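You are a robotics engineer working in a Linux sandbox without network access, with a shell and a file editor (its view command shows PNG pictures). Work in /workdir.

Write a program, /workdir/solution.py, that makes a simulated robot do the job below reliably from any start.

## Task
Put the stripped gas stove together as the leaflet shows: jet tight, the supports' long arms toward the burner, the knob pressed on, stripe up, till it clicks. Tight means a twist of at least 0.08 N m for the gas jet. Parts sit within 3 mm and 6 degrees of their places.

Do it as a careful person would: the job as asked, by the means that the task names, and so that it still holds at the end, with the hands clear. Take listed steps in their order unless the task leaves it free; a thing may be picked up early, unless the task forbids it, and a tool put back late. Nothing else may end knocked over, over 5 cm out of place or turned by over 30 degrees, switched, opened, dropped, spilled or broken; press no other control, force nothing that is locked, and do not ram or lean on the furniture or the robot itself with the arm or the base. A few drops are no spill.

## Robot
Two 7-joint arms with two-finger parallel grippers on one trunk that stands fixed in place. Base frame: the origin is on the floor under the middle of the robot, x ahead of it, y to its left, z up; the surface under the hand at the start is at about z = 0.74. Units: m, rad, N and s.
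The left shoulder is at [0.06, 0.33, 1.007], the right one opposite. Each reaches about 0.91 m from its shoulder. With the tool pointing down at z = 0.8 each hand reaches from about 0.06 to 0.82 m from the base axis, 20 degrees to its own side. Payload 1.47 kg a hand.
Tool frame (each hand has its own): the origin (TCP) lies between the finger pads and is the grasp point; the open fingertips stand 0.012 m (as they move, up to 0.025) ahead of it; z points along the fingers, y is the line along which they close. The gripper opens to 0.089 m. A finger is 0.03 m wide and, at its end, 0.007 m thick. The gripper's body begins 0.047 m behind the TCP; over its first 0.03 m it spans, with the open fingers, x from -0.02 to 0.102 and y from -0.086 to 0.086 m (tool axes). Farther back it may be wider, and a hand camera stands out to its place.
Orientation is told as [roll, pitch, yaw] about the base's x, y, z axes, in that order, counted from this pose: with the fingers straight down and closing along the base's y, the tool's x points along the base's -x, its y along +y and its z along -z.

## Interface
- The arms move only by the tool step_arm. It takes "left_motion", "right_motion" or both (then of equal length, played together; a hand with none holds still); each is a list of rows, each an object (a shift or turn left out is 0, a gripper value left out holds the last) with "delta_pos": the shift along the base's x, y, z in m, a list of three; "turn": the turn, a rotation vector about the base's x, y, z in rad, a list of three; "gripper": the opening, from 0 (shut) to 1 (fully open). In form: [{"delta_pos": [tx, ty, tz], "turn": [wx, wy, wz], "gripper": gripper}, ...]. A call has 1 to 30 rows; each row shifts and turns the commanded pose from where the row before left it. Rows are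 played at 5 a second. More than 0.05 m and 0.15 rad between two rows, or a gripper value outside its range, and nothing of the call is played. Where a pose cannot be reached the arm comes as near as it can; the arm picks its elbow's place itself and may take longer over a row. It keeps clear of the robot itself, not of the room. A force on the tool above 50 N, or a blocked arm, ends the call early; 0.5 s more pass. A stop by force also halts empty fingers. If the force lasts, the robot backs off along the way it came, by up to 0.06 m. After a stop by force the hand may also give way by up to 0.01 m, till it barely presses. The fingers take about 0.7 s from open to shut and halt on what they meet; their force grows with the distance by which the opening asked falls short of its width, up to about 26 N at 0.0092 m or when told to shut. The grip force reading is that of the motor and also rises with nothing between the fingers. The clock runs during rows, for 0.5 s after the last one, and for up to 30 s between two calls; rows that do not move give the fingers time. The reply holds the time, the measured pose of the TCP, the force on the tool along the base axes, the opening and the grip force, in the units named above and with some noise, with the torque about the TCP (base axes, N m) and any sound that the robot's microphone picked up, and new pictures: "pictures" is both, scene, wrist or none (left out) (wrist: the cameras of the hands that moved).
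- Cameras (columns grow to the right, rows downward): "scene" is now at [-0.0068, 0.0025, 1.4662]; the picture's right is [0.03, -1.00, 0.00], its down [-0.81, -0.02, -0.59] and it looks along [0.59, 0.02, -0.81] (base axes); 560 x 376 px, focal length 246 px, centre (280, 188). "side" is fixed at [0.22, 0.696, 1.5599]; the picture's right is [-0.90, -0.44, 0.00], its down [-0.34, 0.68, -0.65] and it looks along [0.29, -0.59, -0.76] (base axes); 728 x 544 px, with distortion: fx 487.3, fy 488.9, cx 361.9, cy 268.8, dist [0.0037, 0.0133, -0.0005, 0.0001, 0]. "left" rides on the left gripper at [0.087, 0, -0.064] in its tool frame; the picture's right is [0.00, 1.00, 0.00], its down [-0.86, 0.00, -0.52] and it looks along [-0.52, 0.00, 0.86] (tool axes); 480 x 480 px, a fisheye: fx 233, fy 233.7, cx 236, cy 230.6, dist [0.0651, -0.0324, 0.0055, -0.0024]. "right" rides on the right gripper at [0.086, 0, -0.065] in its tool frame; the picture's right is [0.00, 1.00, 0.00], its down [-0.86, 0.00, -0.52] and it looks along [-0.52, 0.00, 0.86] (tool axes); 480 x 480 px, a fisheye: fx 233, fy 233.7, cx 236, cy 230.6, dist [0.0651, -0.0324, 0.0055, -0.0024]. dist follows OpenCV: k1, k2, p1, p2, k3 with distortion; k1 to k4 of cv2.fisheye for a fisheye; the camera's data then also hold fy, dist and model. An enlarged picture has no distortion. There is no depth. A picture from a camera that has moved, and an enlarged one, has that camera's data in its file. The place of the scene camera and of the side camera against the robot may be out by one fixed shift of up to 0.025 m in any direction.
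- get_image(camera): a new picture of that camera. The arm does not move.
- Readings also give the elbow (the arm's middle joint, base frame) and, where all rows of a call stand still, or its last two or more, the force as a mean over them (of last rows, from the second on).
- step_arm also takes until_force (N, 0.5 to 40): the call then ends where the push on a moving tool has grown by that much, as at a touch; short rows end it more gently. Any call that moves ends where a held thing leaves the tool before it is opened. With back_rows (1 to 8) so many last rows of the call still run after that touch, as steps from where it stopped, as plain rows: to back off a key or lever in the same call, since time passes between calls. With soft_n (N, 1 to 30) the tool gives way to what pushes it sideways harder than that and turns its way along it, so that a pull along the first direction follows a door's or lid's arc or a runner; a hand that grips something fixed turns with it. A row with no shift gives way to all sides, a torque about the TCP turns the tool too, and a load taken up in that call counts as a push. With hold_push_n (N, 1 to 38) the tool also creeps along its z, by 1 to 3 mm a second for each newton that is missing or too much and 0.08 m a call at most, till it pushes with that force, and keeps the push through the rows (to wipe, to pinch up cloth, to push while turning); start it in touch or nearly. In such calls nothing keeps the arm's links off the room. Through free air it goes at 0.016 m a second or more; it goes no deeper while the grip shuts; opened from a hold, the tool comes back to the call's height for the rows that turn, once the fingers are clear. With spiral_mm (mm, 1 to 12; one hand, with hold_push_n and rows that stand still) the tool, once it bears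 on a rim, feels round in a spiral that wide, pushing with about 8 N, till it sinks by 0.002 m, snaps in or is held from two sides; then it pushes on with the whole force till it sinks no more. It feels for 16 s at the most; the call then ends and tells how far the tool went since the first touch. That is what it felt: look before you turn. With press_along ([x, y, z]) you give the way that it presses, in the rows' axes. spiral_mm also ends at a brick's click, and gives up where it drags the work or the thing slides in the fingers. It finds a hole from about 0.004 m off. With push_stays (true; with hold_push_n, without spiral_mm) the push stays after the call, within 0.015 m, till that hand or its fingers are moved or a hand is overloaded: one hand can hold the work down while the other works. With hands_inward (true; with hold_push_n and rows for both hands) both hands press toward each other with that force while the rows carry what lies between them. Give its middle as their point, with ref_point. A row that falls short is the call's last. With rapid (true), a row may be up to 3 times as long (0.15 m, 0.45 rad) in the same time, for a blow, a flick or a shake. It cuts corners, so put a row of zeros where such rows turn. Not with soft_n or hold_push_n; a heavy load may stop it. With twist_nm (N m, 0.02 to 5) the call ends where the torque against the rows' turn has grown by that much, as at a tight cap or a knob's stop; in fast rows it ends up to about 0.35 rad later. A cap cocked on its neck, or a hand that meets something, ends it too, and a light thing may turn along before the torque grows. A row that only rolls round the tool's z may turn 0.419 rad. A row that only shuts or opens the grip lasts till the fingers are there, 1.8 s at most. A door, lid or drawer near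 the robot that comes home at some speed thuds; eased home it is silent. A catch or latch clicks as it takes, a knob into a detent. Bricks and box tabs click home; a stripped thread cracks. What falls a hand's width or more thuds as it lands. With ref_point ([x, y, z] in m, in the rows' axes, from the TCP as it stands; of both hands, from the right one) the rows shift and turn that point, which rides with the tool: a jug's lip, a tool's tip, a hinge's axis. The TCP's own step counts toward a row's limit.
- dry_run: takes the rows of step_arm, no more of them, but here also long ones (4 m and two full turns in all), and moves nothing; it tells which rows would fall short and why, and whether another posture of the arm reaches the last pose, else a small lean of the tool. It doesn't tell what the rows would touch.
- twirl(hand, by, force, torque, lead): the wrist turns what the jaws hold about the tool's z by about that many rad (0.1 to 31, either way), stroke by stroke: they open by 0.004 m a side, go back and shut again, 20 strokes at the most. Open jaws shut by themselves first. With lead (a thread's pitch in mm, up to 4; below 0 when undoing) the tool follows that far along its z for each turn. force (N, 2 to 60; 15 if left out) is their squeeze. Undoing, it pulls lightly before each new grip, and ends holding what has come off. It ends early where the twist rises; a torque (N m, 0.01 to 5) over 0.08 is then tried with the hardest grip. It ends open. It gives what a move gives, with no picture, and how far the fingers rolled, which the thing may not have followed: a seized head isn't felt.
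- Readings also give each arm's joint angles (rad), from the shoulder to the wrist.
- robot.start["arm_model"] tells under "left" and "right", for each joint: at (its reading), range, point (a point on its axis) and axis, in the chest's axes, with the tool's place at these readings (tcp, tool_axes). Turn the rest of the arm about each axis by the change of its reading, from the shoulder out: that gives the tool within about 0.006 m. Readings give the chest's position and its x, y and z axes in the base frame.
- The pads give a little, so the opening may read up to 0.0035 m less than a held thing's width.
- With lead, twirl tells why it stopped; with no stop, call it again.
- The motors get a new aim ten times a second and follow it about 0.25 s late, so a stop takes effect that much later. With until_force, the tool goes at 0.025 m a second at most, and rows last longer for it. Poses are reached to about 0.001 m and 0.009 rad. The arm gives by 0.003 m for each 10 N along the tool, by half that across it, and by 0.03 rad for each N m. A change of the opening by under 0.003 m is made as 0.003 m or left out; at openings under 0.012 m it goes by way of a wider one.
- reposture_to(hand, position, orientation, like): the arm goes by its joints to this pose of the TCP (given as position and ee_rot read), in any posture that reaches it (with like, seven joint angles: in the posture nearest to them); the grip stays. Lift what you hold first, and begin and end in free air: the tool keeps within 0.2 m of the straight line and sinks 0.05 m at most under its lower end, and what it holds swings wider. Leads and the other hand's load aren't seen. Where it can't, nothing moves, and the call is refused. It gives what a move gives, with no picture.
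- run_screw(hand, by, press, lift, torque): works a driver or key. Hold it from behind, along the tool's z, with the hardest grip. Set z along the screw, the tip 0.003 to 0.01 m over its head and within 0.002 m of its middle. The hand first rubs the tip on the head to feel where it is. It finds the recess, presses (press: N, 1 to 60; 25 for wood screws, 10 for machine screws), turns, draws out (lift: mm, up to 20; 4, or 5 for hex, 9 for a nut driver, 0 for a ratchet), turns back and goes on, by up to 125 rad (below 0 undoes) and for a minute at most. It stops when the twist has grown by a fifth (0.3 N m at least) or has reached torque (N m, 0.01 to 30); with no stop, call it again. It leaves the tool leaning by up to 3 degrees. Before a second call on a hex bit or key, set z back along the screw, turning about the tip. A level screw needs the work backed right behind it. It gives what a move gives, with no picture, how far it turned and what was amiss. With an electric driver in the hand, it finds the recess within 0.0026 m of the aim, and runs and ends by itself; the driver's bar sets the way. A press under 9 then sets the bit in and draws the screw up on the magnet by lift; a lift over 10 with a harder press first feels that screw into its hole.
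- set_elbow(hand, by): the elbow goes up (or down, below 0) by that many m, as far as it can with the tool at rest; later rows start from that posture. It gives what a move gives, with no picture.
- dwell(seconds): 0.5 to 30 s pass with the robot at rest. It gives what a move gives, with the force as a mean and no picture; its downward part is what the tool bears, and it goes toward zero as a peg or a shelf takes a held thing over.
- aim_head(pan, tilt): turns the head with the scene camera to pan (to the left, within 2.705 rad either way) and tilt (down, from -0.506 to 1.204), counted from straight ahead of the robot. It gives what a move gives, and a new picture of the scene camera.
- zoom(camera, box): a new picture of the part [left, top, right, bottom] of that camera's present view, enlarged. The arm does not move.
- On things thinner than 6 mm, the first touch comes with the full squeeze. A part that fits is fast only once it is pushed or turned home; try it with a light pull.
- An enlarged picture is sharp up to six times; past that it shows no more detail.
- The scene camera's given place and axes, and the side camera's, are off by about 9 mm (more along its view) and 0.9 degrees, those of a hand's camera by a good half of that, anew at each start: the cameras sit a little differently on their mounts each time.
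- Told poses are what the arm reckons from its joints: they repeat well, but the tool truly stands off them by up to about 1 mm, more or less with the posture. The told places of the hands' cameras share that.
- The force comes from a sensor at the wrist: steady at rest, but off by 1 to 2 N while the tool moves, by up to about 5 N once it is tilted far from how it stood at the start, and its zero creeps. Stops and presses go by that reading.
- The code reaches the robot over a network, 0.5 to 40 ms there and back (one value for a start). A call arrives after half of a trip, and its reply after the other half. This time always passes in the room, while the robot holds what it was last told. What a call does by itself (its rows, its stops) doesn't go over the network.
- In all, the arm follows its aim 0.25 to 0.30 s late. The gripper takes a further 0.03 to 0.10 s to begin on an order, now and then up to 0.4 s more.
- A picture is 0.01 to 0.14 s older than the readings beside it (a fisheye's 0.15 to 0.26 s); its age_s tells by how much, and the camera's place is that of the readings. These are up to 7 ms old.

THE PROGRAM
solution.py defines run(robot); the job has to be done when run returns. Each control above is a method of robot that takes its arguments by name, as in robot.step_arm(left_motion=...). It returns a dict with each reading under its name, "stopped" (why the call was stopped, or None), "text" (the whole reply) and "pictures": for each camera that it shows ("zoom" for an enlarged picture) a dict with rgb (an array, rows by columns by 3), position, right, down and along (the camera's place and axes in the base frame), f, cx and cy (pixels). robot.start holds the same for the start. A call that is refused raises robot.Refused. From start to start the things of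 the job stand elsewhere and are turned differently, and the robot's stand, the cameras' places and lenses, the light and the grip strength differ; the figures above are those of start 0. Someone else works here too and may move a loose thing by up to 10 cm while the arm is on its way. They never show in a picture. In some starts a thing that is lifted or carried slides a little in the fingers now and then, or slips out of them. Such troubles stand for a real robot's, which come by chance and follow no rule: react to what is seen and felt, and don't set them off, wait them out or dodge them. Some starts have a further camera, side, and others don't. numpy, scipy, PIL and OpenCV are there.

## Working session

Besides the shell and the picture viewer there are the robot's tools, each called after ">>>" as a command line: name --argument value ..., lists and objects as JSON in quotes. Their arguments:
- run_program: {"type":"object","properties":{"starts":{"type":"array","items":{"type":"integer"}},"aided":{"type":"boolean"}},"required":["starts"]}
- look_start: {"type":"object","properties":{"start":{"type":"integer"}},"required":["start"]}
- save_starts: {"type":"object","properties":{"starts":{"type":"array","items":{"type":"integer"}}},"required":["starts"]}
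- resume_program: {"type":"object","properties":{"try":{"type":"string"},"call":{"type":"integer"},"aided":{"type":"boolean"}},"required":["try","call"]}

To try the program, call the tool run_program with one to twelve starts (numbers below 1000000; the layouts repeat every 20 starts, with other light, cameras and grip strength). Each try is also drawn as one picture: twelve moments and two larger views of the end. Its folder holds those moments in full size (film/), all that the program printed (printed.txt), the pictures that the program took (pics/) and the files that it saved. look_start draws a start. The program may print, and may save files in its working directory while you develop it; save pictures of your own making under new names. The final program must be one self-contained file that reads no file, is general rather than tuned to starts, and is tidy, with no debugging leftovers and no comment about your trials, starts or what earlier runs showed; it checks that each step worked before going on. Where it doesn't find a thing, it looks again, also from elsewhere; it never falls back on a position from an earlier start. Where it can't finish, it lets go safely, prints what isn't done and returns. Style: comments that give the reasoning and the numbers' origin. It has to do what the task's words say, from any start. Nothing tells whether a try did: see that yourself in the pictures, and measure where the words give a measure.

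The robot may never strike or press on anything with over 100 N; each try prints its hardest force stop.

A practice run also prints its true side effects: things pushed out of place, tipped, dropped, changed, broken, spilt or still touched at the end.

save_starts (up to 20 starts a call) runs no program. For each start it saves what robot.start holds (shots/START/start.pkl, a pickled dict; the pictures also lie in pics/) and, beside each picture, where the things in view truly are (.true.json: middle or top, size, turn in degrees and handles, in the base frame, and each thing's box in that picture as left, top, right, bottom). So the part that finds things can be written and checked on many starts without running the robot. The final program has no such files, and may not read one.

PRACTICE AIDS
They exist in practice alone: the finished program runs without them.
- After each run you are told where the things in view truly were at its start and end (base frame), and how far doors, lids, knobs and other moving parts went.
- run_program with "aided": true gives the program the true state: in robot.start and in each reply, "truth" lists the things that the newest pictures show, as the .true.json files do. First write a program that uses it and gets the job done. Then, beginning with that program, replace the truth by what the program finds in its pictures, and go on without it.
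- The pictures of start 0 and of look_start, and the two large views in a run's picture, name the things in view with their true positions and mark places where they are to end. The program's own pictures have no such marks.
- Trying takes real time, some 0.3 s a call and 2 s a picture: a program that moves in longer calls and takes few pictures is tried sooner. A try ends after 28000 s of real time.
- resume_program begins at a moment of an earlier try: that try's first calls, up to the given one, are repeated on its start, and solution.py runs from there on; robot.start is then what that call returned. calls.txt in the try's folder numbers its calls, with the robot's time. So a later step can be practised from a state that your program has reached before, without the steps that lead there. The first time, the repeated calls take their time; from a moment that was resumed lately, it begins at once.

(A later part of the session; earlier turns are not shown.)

View /workdir/runs/012_start108/film.png

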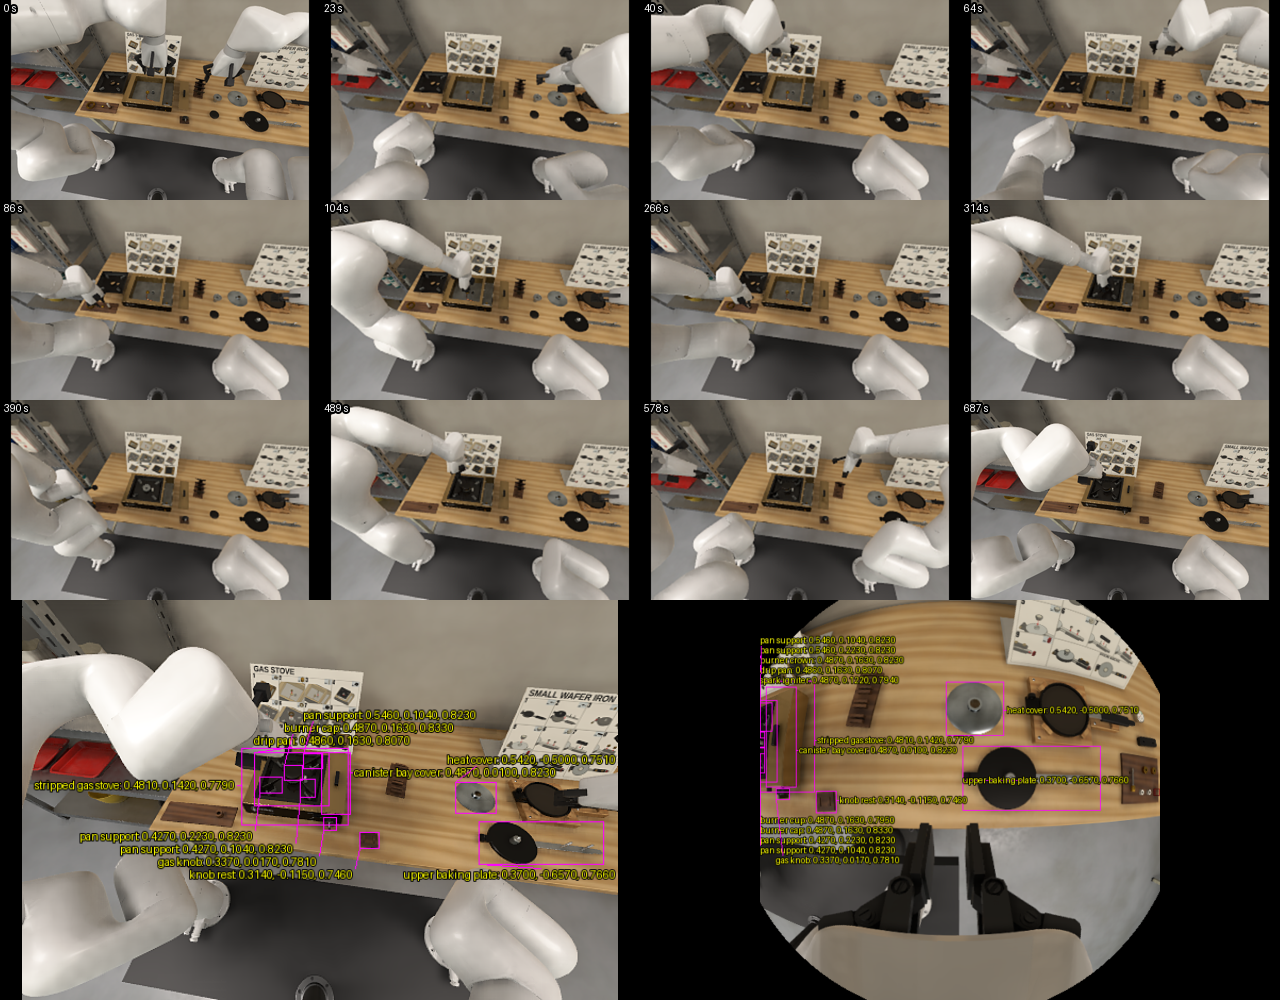

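```bash
cd /workdir; wc -l src/*.py dev/h.py dev/j1.py; cat src/a_geom.py src/b_vision.py
```

```text
  258 src/a_geom.py
   70 src/b1_colour.py
  142 src/b2_parts.py
  249 src/b_vision.py
  139 src/c_arm.py
  181 src/d_bench.py
  155 src/e_hands.py
   44 dev/h.py
   46 dev/j1.py
 1284 total
import collections
import copy
import itertools
import math
from functools import cached_property

import cv2
import numpy as np
from scipy.spatial.transform import Rotation

MM = 0.001
X, Y, Z = np.eye(3)


# ---------------------------------------------------------------------------
# Frames: a pose is a 4 x 4 matrix, in metres.
# ---------------------------------------------------------------------------

def frame(rotation=None, origin=(0, 0, 0)):
    pose = np.eye(4)
    if rotation is not None:
        pose[:3, :3] = rotation
    pose[:3, 3] = origin
    return pose


def shift(x=0.0, y=0.0, z=0.0):
    return frame(origin=(x, y, z))


def turn(vector):
    return frame(Rotation.from_rotvec(vector).as_matrix())


def flat(x, y, z, yaw=0.0):
    """The pose of something that stands upright."""
    return shift(x, y, z) @ turn(Z * yaw)


def inverse(pose):
    return frame(pose[:3, :3].T, -pose[:3, :3].T @ pose[:3, 3])


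def apply(pose, points):
    return np.asarray(points) @ pose[:3, :3].T + pose[:3, 3]


def moved(pose, by):
    """The pose shifted along the base's axes."""
    return frame(origin=by) @ pose


def unit(vectors):
    return vectors / np.maximum(np.linalg.norm(vectors, axis=-1, keepdims=True), 1e-12)


def wrap(angle):
    return (angle + math.pi) % math.tau - math.pi


def yaw_of(pose):
    return math.atan2(pose[1, 0], pose[0, 0])


def turn_between(a, b):
    """The rotation vector, in base axes, that takes pose a to pose b."""
    return Rotation.from_matrix(b[:3, :3] @ a[:3, :3].T).as_rotvec()


def gap(a, b):
    """Distance and angle between two poses."""
    return np.linalg.norm(a[:3, 3] - b[:3, 3]), np.linalg.norm(turn_between(a, b))


def angle_between(a, b):
    return math.acos(np.clip(unit(a) @ unit(b), -1, 1))


def between(a, b, steps):
    """Poses along the straight line from a to b."""
    spin = turn_between(a, b)
    return [frame((turn(spin * s) @ a)[:3, :3], a[:3, 3] * (1 - s) + b[:3, 3] * s) for s in steps]


DOWN = frame(np.diag([-1.0, 1.0, -1.0]))  # the tool at roll = pitch = yaw = 0


# ---------------------------------------------------------------------------
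# Kinematics, from the arm model that the robot gives at the start.
# ---------------------------------------------------------------------------

class Chain:
    def __init__(self, start, side):
        model = start["arm_model"][side]
        chest = frame(np.transpose(start["chest axes"]), start["chest position"])
        self.rest = np.array(model["at"])
        self.low, self.high = np.transpose(model["range"])
        self.axes = unit(np.array(model["axis"]) @ chest[:3, :3].T)
        self.points = apply(chest, model["point"])
        self.tool = chest @ frame(np.transpose(model["tool_axes"]), model["tcp"])
        self.shoulder = self.points[0]

    def forward(self, q):
        """Tool poses, joint axes and joint points for n postures."""
        link = np.tile(np.eye(4), (len(q), 1, 1))
        axes, points = [], []
        for axis, point, angle in zip(self.axes, self.points, (q - self.rest).T):
            axes.append(link[:, :3, :3] @ axis)
            points.append(link[:, :3, :3] @ point + link[:, :3, 3])
            step = np.tile(np.eye(4), (len(q), 1, 1))
            step[:, :3, :3] = Rotation.from_rotvec(angle[:, None] * axis).as_matrix()
            step[:, :3, 3] = point - step[:, :3, :3] @ point
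            link = link @ step
        return link @ self.tool, np.stack(axes, 1), np.stack(points, 1)

    def solve(self, poses):
        """Elbow-up postures for these tool poses, and whether each is in comfortable reach."""
        poses = np.asarray(poses)
        aim = poses[:, :3, 3] - 0.2 * poses[:, :3, 2] - self.shoulder
        q = np.tile([0, 0.3, 0, 1.8, 0, 1.5, 0], (len(poses), 1)).astype(float)
        q[:, 0] = np.arctan2(aim[:, 1], aim[:, 0]) * self.axes[0, 2]
        for step in range(30):
            tool, axes, points = self.forward(q)
            spin = Rotation.from_matrix(poses[:, :3, :3] @ tool[:, :3, :3].transpose(0, 2, 1))
            if step == 0:
                # Start the last joint on the side of its 350 degree range that the pose needs.
                quat = spin.as_quat()
                q[:, 6] = wrap(2 * np.arctan2((quat[:, :3] * axes[:, 6]).sum(1), quat[:, 3]))
                continue
            error = np.hstack([poses[:, :3, 3] - tool[:, :3, 3], 0.3 * spin.as_rotvec()])
            jacobian = np.concatenate([np.cross(axes, tool[:, None, :3, 3] - points), 0.3 * axes], 2)
            # The spare freedom keeps the elbow up (joint 3 at zero), and swings it
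            # aside only where the last joint would come near its stop.
            over = q[:, 6] - np.clip(q[:, 6], -2.68, 2.68)
            weight = np.full(q.shape, 0.02)
            weight[:, 2], weight[:, 6] = 0.05, 0.02 + 1.0 * (over != 0)
            wish = np.zeros_like(q)
            wish[:, 2], wish[:, 6] = -0.03 * q[:, 2], -over
            normal = jacobian @ jacobian.transpose(0, 2, 1) + 0.01 * weight[:, None] * np.eye(7)
            pull = (jacobian @ error[..., None])[..., 0] + 0.01 * wish * (step < 24)
            change = np.linalg.solve(normal, pull[..., None])[..., 0]
            q += change / np.maximum(1, np.abs(change).max(1, keepdims=True) / 0.4)
        margin = [0.25, 0.25, 0.25, 0.08, 0.25, 0.25, 0.25]
        inside = ((q > self.low + margin) & (q < self.high - margin)).all(1)
        return q, inside & (np.linalg.norm(error, axis=1) < MM) & (q[:, 3] > 0.7)


# ---------------------------------------------------------------------------
# Room for the hand: things are blocks, the hand and forearm a cloud of balls.
# ---------------------------------------------------------------------------

class Block:
    """An upright box in a thing's frame, from limits in mm; round makes it a cylinder."""

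    def __init__(self, xs, ys, zs, round=False, pose=None):
        limits = np.array([xs, ys, zs]) * MM
        self.pose = (np.eye(4) if pose is None else pose) @ frame(origin=limits.mean(1))
        self.half = np.abs(limits[:, 1] - limits[:, 0]) / 2
        self.corner = self.half[:2].min() if round else 0.0

    def at(self, pose):
        block = copy.copy(self)
        block.pose = pose @ self.pose
        return block

    def distance(self, points):
        out = np.abs((points - self.pose[:3, 3]) @ self.pose[:3, :3]) - self.half
        x, y = out[..., 0] + self.corner, out[..., 1] + self.corner
        side = np.hypot(np.maximum(x, 0), np.maximum(y, 0)) + np.minimum(np.maximum(x, y), 0) - self.corner
        top = out[..., 2]
        return np.hypot(np.maximum(side, 0), np.maximum(top, 0)) + np.minimum(np.maximum(side, top), 0)

    def balls(self, pitch):
        """Points on its faces, as balls of no radius."""
        ticks = [np.linspace(-1, 1, 1 + math.ceil(2 * h / pitch)) for h in self.half]
        grid = np.stack(np.meshgrid(*ticks), -1).reshape(-1, 3)
        grid = grid[np.abs(grid).max(1) == 1]
        if self.corner:
            grid[:, :2] /= np.maximum(1, np.hypot(grid[:, 0], grid[:, 1]))[:, None]
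        return np.c_[apply(self.pose, grid * self.half), np.zeros(len(grid))]

    def hides(self, eye, points, margin):
        """Whether the lines of sight from the eye to the points pass through it, grown by the margin."""
        start = (eye - self.pose[:3, 3]) @ self.pose[:3, :3]
        way = (points - eye) @ self.pose[:3, :3] + 1e-9
        near, far = (-self.half - margin - start) / way, (self.half + margin - start) / way
        enter, leave = np.minimum(near, far).max(-1), np.maximum(near, far).min(-1)
        if self.corner:
            a, b = (way[..., :2] ** 2).sum(-1), way[..., :2] @ start[:2]
            root = np.sqrt(np.maximum(b * b - a * (start[:2] @ start[:2] - (self.corner + margin) ** 2), 0))
            enter, leave = np.maximum(enter, (-b - root) / a), np.minimum(leave, (-b + root) / a)
        return (enter < leave) & (enter < 1) & (leave > 0)

    def flanks(self, eye):
        """The two straight edges of a cylinder's outline, as seen from the eye."""
        x, y, _ = apply(inverse(self.pose), eye)
        spread = math.acos(min(1, self.corner / math.hypot(x, y)))
        heights = np.linspace(-0.75, 0.75, int(np.clip(self.half[2] / MM, 3, 16))) * self.half[2]
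        points = [(self.corner * math.cos(a), self.corner * math.sin(a), z)
                  for a in math.atan2(y, x) + np.array([-spread, spread]) for z in heights]
        return np.c_[apply(self.pose, points), np.tile(self.pose[:3, 2], (len(points), 1))]


def cylinder(radius, zs, x=0.0, y=0.0):
    return Block((x - radius, x + radius), (y - radius, y + radius), zs, round=True)


OPEN = 88.8 * MM


def tip_lead(opening):
    """How far the fingertips stand ahead of the TCP: they swing on 55 mm links, which
    gives the stated 12 mm when open and 25 mm at the most."""
    return math.sqrt((55 * MM) ** 2 - (opening / 2 - 8.9 * MM) ** 2) - 30 * MM


def finger_blocks(opening):
    """Plates, their ribs and the knuckles, in the tool's frame."""
    h, tip = opening / 2 / MM, tip_lead(opening) / MM
    blocks = []
    for s in (-1, 1):
        blocks += [Block((-15.5, 15.5), (s * h, s * (h + 7.7)), (tip - 44, tip)),
                   Block((-8, 8), (s * h, s * (h + 14)), (tip - 44, tip - 16)),
                   Block((-19, 19), (s * (h + 1), s * (h + 24)), (tip - 62, tip - 42)),
                   Block((-20, 20), (s * (h / 2), s * (h + 42)), (-80, tip - 60))]
    return blocks


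BODY = [Block((-20, 102), (-45, 45), (-77, -47)), Block((-45, 102), (-55, 55), (-125, -70))]
PALM = Block((-40, 32), (-48, 48), (-130, -47))  # the part of the body that the camera sees
HAND_BOX = Block((-60, 105), (-90, 90), (-330, 25))  # all of it, with the wrist


def hand_balls(opening):
    """The gripper with its camera and wrist, in the tool's frame."""
    fingers = [block.balls(5 * MM if i % 4 < 2 else 12 * MM) for i, block in enumerate(finger_blocks(opening))]
    wrist = [(0, 0, z, 0.055) for z in np.arange(-0.13, -0.3, -0.03)]
    return np.vstack(fingers + [block.balls(25 * MM) for block in BODY] + [wrist])


def clearance(balls, blocks):
    """For n clouds of balls (x, y, z, radius), the distance to each block, up to 50 mm."""
    room = np.full((len(balls), len(blocks)), 0.05)
    reach = 0.05 + balls[..., 3:]
    low, high = (balls[..., :3] - reach).min(1), (balls[..., :3] + reach).max(1)
    for k, block in enumerate(blocks):
        span = np.abs(block.pose[:3, :3]) @ block.half
        near = ((block.pose[:3, 3] + span > low) & (block.pose[:3, 3] - span < high)).all(1)
        if near.any():
            room[near, k] = np.minimum(0.05, (block.distance(balls[near, :, :3]) - balls[near, :, 3]).min(1))
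    return room


def carried(poses, balls):
    """The cloud of balls at each of n poses."""
    poses = np.asarray(poses)
    points = balls[:, :3] @ poses[:, :3, :3].transpose(0, 2, 1) + poses[:, None, :3, 3]
    return np.concatenate([points, np.broadcast_to(balls[:, 3:], (*points.shape[:2], 1))], 2)


# ---------------------------------------------------------------------------
# Seeing: a shape is a set of edges, matched to the edges of a picture.
# Edges are rows of (point, tangent); they are written down in mm.
# ---------------------------------------------------------------------------

def ring(radius, z, x=0.0, y=0.0):
    a = np.linspace(0, math.tau, int(np.clip(3 * radius, 12, 48)), endpoint=False)
    points = np.c_[x + radius * np.cos(a), y + radius * np.sin(a), z + 0 * a]
    return np.c_[points * MM, -np.sin(a), np.cos(a), 0 * a]


def line(*corners):
    """Edges from corner to corner, sampled clear of the rounded corners."""
    rows = []
    for a, b in zip(np.array(corners[:-1], float), np.array(corners[1:], float)):
        length = np.linalg.norm(b - a)
        trim = min(0.3, 0.06 + 1.2 / length)
        for s in np.linspace(trim, 1 - trim, int(np.clip(1.4 * math.sqrt(length), 3, 18))):
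            rows.append([*(a + (b - a) * s) * MM, *(b - a) / length])
    return np.array(rows)


def rectangle(xs, ys, z):
    return line(*[(xs[i], ys[j], z) for i, j in ((0, 0), (1, 0), (1, 1), (0, 1), (0, 0))])


def placed(pose, edges):
    return np.c_[apply(pose, edges[:, :3]), edges[:, 3:] @ pose[:3, :3].T]


class Shape:
    """Edges; solids that hide some of them; cylinders whose flanks show; and spots of known colour."""

    def __init__(self, edges, solids=(), flanks=(), spots=None):
        self.edges, self.solids, self.flanks = np.vstack(edges), list(solids), list(flanks)
        self.spots = {colour: np.array(points) * MM for colour, points in (spots or {}).items()}
        self.middle = (self.edges[:, :3].min(0) + self.edges[:, :3].max(0)) / 2
        self.radius = np.linalg.norm(self.edges[:, :3] - self.middle, axis=1).max()

    def outline(self, pose, eye):
        """The edges, in the shape's frame, that it doesn't itself hide from the eye."""
        eye = apply(inverse(pose), eye)
        edges = np.vstack([self.edges] + [block.flanks(eye) for block in self.flanks])
        for block in self.solids + self.flanks:
            edges = edges[~block.hides(eye, edges[:, :3], -0.3 * MM)]
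        return edges


class View:
    """A pinhole picture with its camera's pose; cover lists blocks that stand in its way."""

    def __init__(self, rgb, camera, focal, centre, cover=()):
        self.rgb, self.camera, self.focal, self.cover = rgb, camera, focal, list(cover)
        self.centre = np.array(centre) - 0.5  # given from the picture's corner, not its first pixel
        self.eye = camera[:3, 3]
        self.size = np.array(rgb.shape[1::-1])
        self.valid = np.ones(rgb.shape[:2], bool)

    def unhidden(self, blocks):
        """The pixels that show something, and none of these blocks."""
        pixels = np.stack(np.meshgrid(*[np.arange(2, n, 4.0) for n in self.size]), -1)
        ends, hidden = self.eye + self.rays(pixels), np.zeros(pixels.shape[:2], bool)
        for block in blocks:
            hidden |= block.hides(self.eye, ends, 2 * MM)
        return self.valid & (cv2.resize(hidden.astype(np.uint8), self.valid.shape[::-1], interpolation=cv2.INTER_NEAREST) == 0)

    def project(self, points):
        local = (points - self.eye) @ self.camera[:3, :3]
        return self.centre + self.focal * local[..., :2] / np.maximum(local[..., 2:], MM)

    def rays(self, pixels):
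        local = np.concatenate([(pixels - self.centre) / self.focal, np.ones_like(pixels[..., :1])], -1)
        return local @ self.camera[:3, :3].T

    def shows(self, points):
        pixels = self.project(points)
        seen = ((pixels > 3) & (pixels < self.size - 4)).all(-1)
        columns, rows = (pixels * seen[:, None]).astype(int).T
        seen &= self.valid[rows, columns]
        for block in self.cover:
            seen &= ~block.hides(self.eye, points, 0.6 * MM)
        return seen

    def normals(self, edges):
        """Where the edges lie in the picture, and the directions across them."""
        pixels = self.project(edges[:, :3])
        along = unit(self.project(edges[:, :3] + 0.1 * MM * edges[:, 3:]) - pixels)
        return pixels, np.c_[-along[:, 1], along[:, 0]]

    @cached_property
    def gradient(self):
        smooth = cv2.GaussianBlur(self.rgb.astype(np.float32), (0, 0), 0.9)
        return cv2.Scharr(smooth, -1, 1, 0) / 32, cv2.Scharr(smooth, -1, 0, 1) / 32

    @cached_property
    def faint(self):
        """The weakest slope that counts as an edge: well over this picture's grain."""
        return max(1.0, 2.2 * float(np.median(np.linalg.norm(self.gradient[0][::4, ::4], axis=2))))

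    @cached_property
    def edge_distance(self):
        """For each of 12 directions, every pixel's distance to the nearest edge that faces that way."""
        gx, gy = self.gradient
        strongest = (gx * gx + gy * gy).argmax(2)[..., None]
        gx, gy = (np.take_along_axis(g, strongest, 2)[..., 0] for g in (gx, gy))
        found = cv2.Canny((16 * gx).astype(np.int16), (16 * gy).astype(np.int16),
                          16 * self.faint, 32 * self.faint, L2gradient=True) > 0
        facing = np.arctan2(gy, gx) * 12 / math.pi
        return np.array([cv2.distanceTransform(1 - (found & (np.abs((facing - k + 6) % 12 - 6) < 1.3)).astype(np.uint8),
                                               cv2.DIST_L2, 3) for k in range(12)])

    def nearest_edges(self, edges, reach):
        """Look across each model edge, reach pixels either way, for the picture's edge."""
        pixels, across = self.normals(edges)
        steps = np.arange(-reach - 0.5, reach + 0.6, 0.5)
        at = (pixels[:, None] + across[:, None] * steps[:, None]).astype(np.float32)
        gx, gy = (cv2.remap(g, at[..., 0], at[..., 1], cv2.INTER_LINEAR) for g in self.gradient)
        nx, ny = across[:, 0, None, None], across[:, 1, None, None]
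        slope, aslant = np.linalg.norm(gx * nx + gy * ny, axis=2), np.linalg.norm(gy * nx - gx * ny, axis=2)
        middle = slope[:, 1:-1]
        peak = (middle >= slope[:, :-2]) & (middle > slope[:, 2:]) & (middle > 1.5 * self.faint) & (middle > 2 * aslant[:, 1:-1])
        merit = peak * np.sqrt(middle) * np.exp(-1.5 * (steps[1:-1] / reach) ** 2)
        row, best = np.arange(len(edges)), merit.argmax(1)
        a, b, c = (slope[row, best + k] for k in range(3))
        offset = steps[best + 1] + 0.25 * (a - c) / np.minimum(a - 2 * b + c, -1e-6)
        return pixels + across * offset[:, None], across, merit[row, best] > 0

    def pixel(self, point):
        """The size of a pixel at that point."""
        return max(float((point - self.eye) @ self.camera[:3, 2]), 0.02) / self.focal


def edge_scores(shape, pose, offsets, views, slack):
    """How well the outline, shifted by each offset, lies on edges: 0 to 1."""
    total, count = np.zeros(len(offsets)), np.zeros(len(offsets))
    for view in views:
        edges = placed(pose, shape.outline(pose, view.eye - offsets.mean(0)))
        for block in view.cover:
            edges = edges[~block.hides(view.eye - offsets.mean(0), edges[:, :3], MM)]
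        edges = edges[::1 + len(edges) // 120]
        across = view.normals(edges + np.r_[offsets.mean(0), 0, 0, 0])[1]
        facing = np.rint(np.arctan2(across[:, 1], across[:, 0]) * 12 / math.pi).astype(int) % 12
        pixels = np.rint(view.project(edges[:, :3] + offsets[:, None])).astype(int)
        inside = ((pixels >= 0) & (pixels < view.size)).all(2)
        pixels *= inside[..., None]
        reach = 1.5 + slack / view.pixel(pose[:3, 3] + offsets.mean(0))
        near = np.maximum(0, 1 - (view.edge_distance[facing, pixels[..., 1], pixels[..., 0]] / reach) ** 2)
        total += (near * inside).sum(1)
        count += inside.sum(1)
    return total / np.maximum(count, max(1, 0.8 * count.max()))


def grid(reach, step, axes=(X, Y)):
    ticks = np.arange(-math.ceil(reach / step), math.ceil(reach / step) + 1) * step
    return np.stack(np.meshgrid(*[ticks] * len(axes)), -1).reshape(-1, len(axes)) @ np.array(axes)


def search(shape, poses, views, reach, step, axes=(X, Y)):
    """The best match among these poses, each shifted over a grid; then again on finer grids."""
    while True:
        offsets = grid(reach, step, axes)
        scores = np.array([edge_scores(shape, pose, offsets, views, step) for pose in poses])
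        which, where = np.unravel_index(scores.argmax(), scores.shape)
        best = moved(poses[which], offsets[where])
        if step < 0.7 * MM:
            return best
        poses = [moved(pose, offsets[where]) for pose in poses]
        reach, step = 1.5 * step, step / 2


def refine(shape, pose, views, spread, axes=np.eye(3), reach=1.2 * MM):
    """Fit the pose to the edges near it. spread is how far it may be out in its three
    shifts and three turns about the given axes. Returns the pose and the share of
    the visible outline that was found."""
    centre = apply(pose, shape.middle)
    pivot = frame(axes, centre)

    def posed(change):
        return pivot @ shift(*change[:3]) @ turn(change[3:]) @ inverse(pivot) @ pose

    change, spread, share = np.zeros(6), np.array(spread, float), 0.0
    for scale in (1, 0.7, 0.45, 0.3, 0.2):
        matches, visible = [], 0
        for view in views:
            edges = shape.outline(posed(change), view.eye)
            edges = edges[view.shows(apply(posed(change), edges[:, :3]))]
            if len(edges):
                pixels = max(2.0, scale * reach / view.pixel(centre))
                at, across, found = view.nearest_edges(placed(posed(change), edges), pixels)
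                matches.append((view, edges[found, :3], at[found], across[found]))
                visible += len(edges)
        if sum(len(match[1]) for match in matches) < 12:
            return pose, 0.0

        def misses(change):
            return np.concatenate([((view.project(apply(posed(change), points)) - at) * across).sum(1)
                                   for view, points, at, across in matches])

        for _ in range(3):
            miss = misses(change)
            slopes = np.array([(misses(change + 1e-5 * e) - miss) / 1e-5 for e in np.eye(6)])
            # Robust weights; neighbouring samples err together, so each counts as 1.5 px unsure.
            weights = 1 / (1 + (miss / max(0.7, pixels / 4)) ** 2) / 1.5 ** 2
            change = change - np.linalg.solve(slopes * weights @ slopes.T + np.diag(spread ** -2),
                                              slopes * weights @ miss + change * spread ** -2)
        share = (np.abs(misses(change)) < 1.5).sum() / visible
    return posed(change), share


# The hand camera's drawn place in the tool's frame; it really sits up to 10 mm off.
MOUNT = frame(np.array([Y, unit(np.array([-0.856, 0, -0.517])), unit(np.array([-0.517, 0, 0.856]))]).T,
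              (0.0863, 0, -0.0654))

# The open fingers' outline from that camera: the plate's outer side and end, the pad's
# end and far side, and the rib.
FINGERS = Shape([line(*[(x, side * (44.4 + y), z) for x, y, z in ends]) for side in (-1, 1) for ends in (
    ((15, 7.74, 9.5), (15, 7.74, 2)), ((15, 7.74, 2), (15, 7.74, -5)), ((15, 2, 10.9), (15, 7, 10.9)),
    ((11, 0.3, 11.4), (0, 0.3, 11.4)), ((0, 0.3, 11.4), (-11, 0.3, 11.4)),
    ((-15.2, 0.3, 7), (-15.2, 0.3, -10)), ((-15.2, 0.3, -10), (-15.2, 0.3, -26)),
    ((8, 14, -7), (8, 14, -24)))])
FINGER_BOXES = ([85, 265, 185, 365], [295, 265, 395, 365])


def find_mount(pictures):
    """The camera's true place in the tool's frame, from enlarged pictures of the fingers."""
    views = [View(p["rgb"], MOUNT, p["f"], (p["cx"], p["cy"])) for p in pictures]
    pose = search(FINGERS, [np.eye(4)], views, 14 * MM, 2 * MM, (X, Y, Z))
    pose, share = refine(FINGERS, pose, views, [5 * MM] * 3 + [0.01] * 3)
    return inverse(pose) @ MOUNT, share


def fisheye_pixels(lens, local):
    """Where points, given in the camera's frame, fall in the hand camera's own picture."""
    radius = np.maximum(np.hypot(local[..., 0], local[..., 1]), 1e-9)
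    angle = np.arctan2(radius, local[..., 2])
    bent = angle * np.polyval([*lens["dist"][::-1], 1], angle ** 2) / radius
    return np.stack([lens["cx"] + lens["f"] * local[..., 0] * bent, lens["cy"] + lens["fy"] * local[..., 1] * bent], -1)


def straightened(picture, camera, axes, focal, size, cover):
    """A fisheye picture redrawn as a pinhole camera with other axes would show it."""
    view = View(np.zeros((size, size, 3), np.uint8), frame(axes, camera[:3, 3]), focal, (size / 2, size / 2), cover)
    rays = view.rays(np.stack(np.meshgrid(np.arange(size), np.arange(size)), -1).astype(float))
    at = (fisheye_pixels(picture, rays @ camera[:3, :3]) - 0.5).astype(np.float32)
    view.rgb = cv2.remap(picture["rgb"], at[..., 0], at[..., 1], cv2.INTER_CUBIC)
    view.valid = (np.linalg.norm(at - 240, axis=2) < 262) & (np.abs(at - 240).max(2) < 238)
    return view
```

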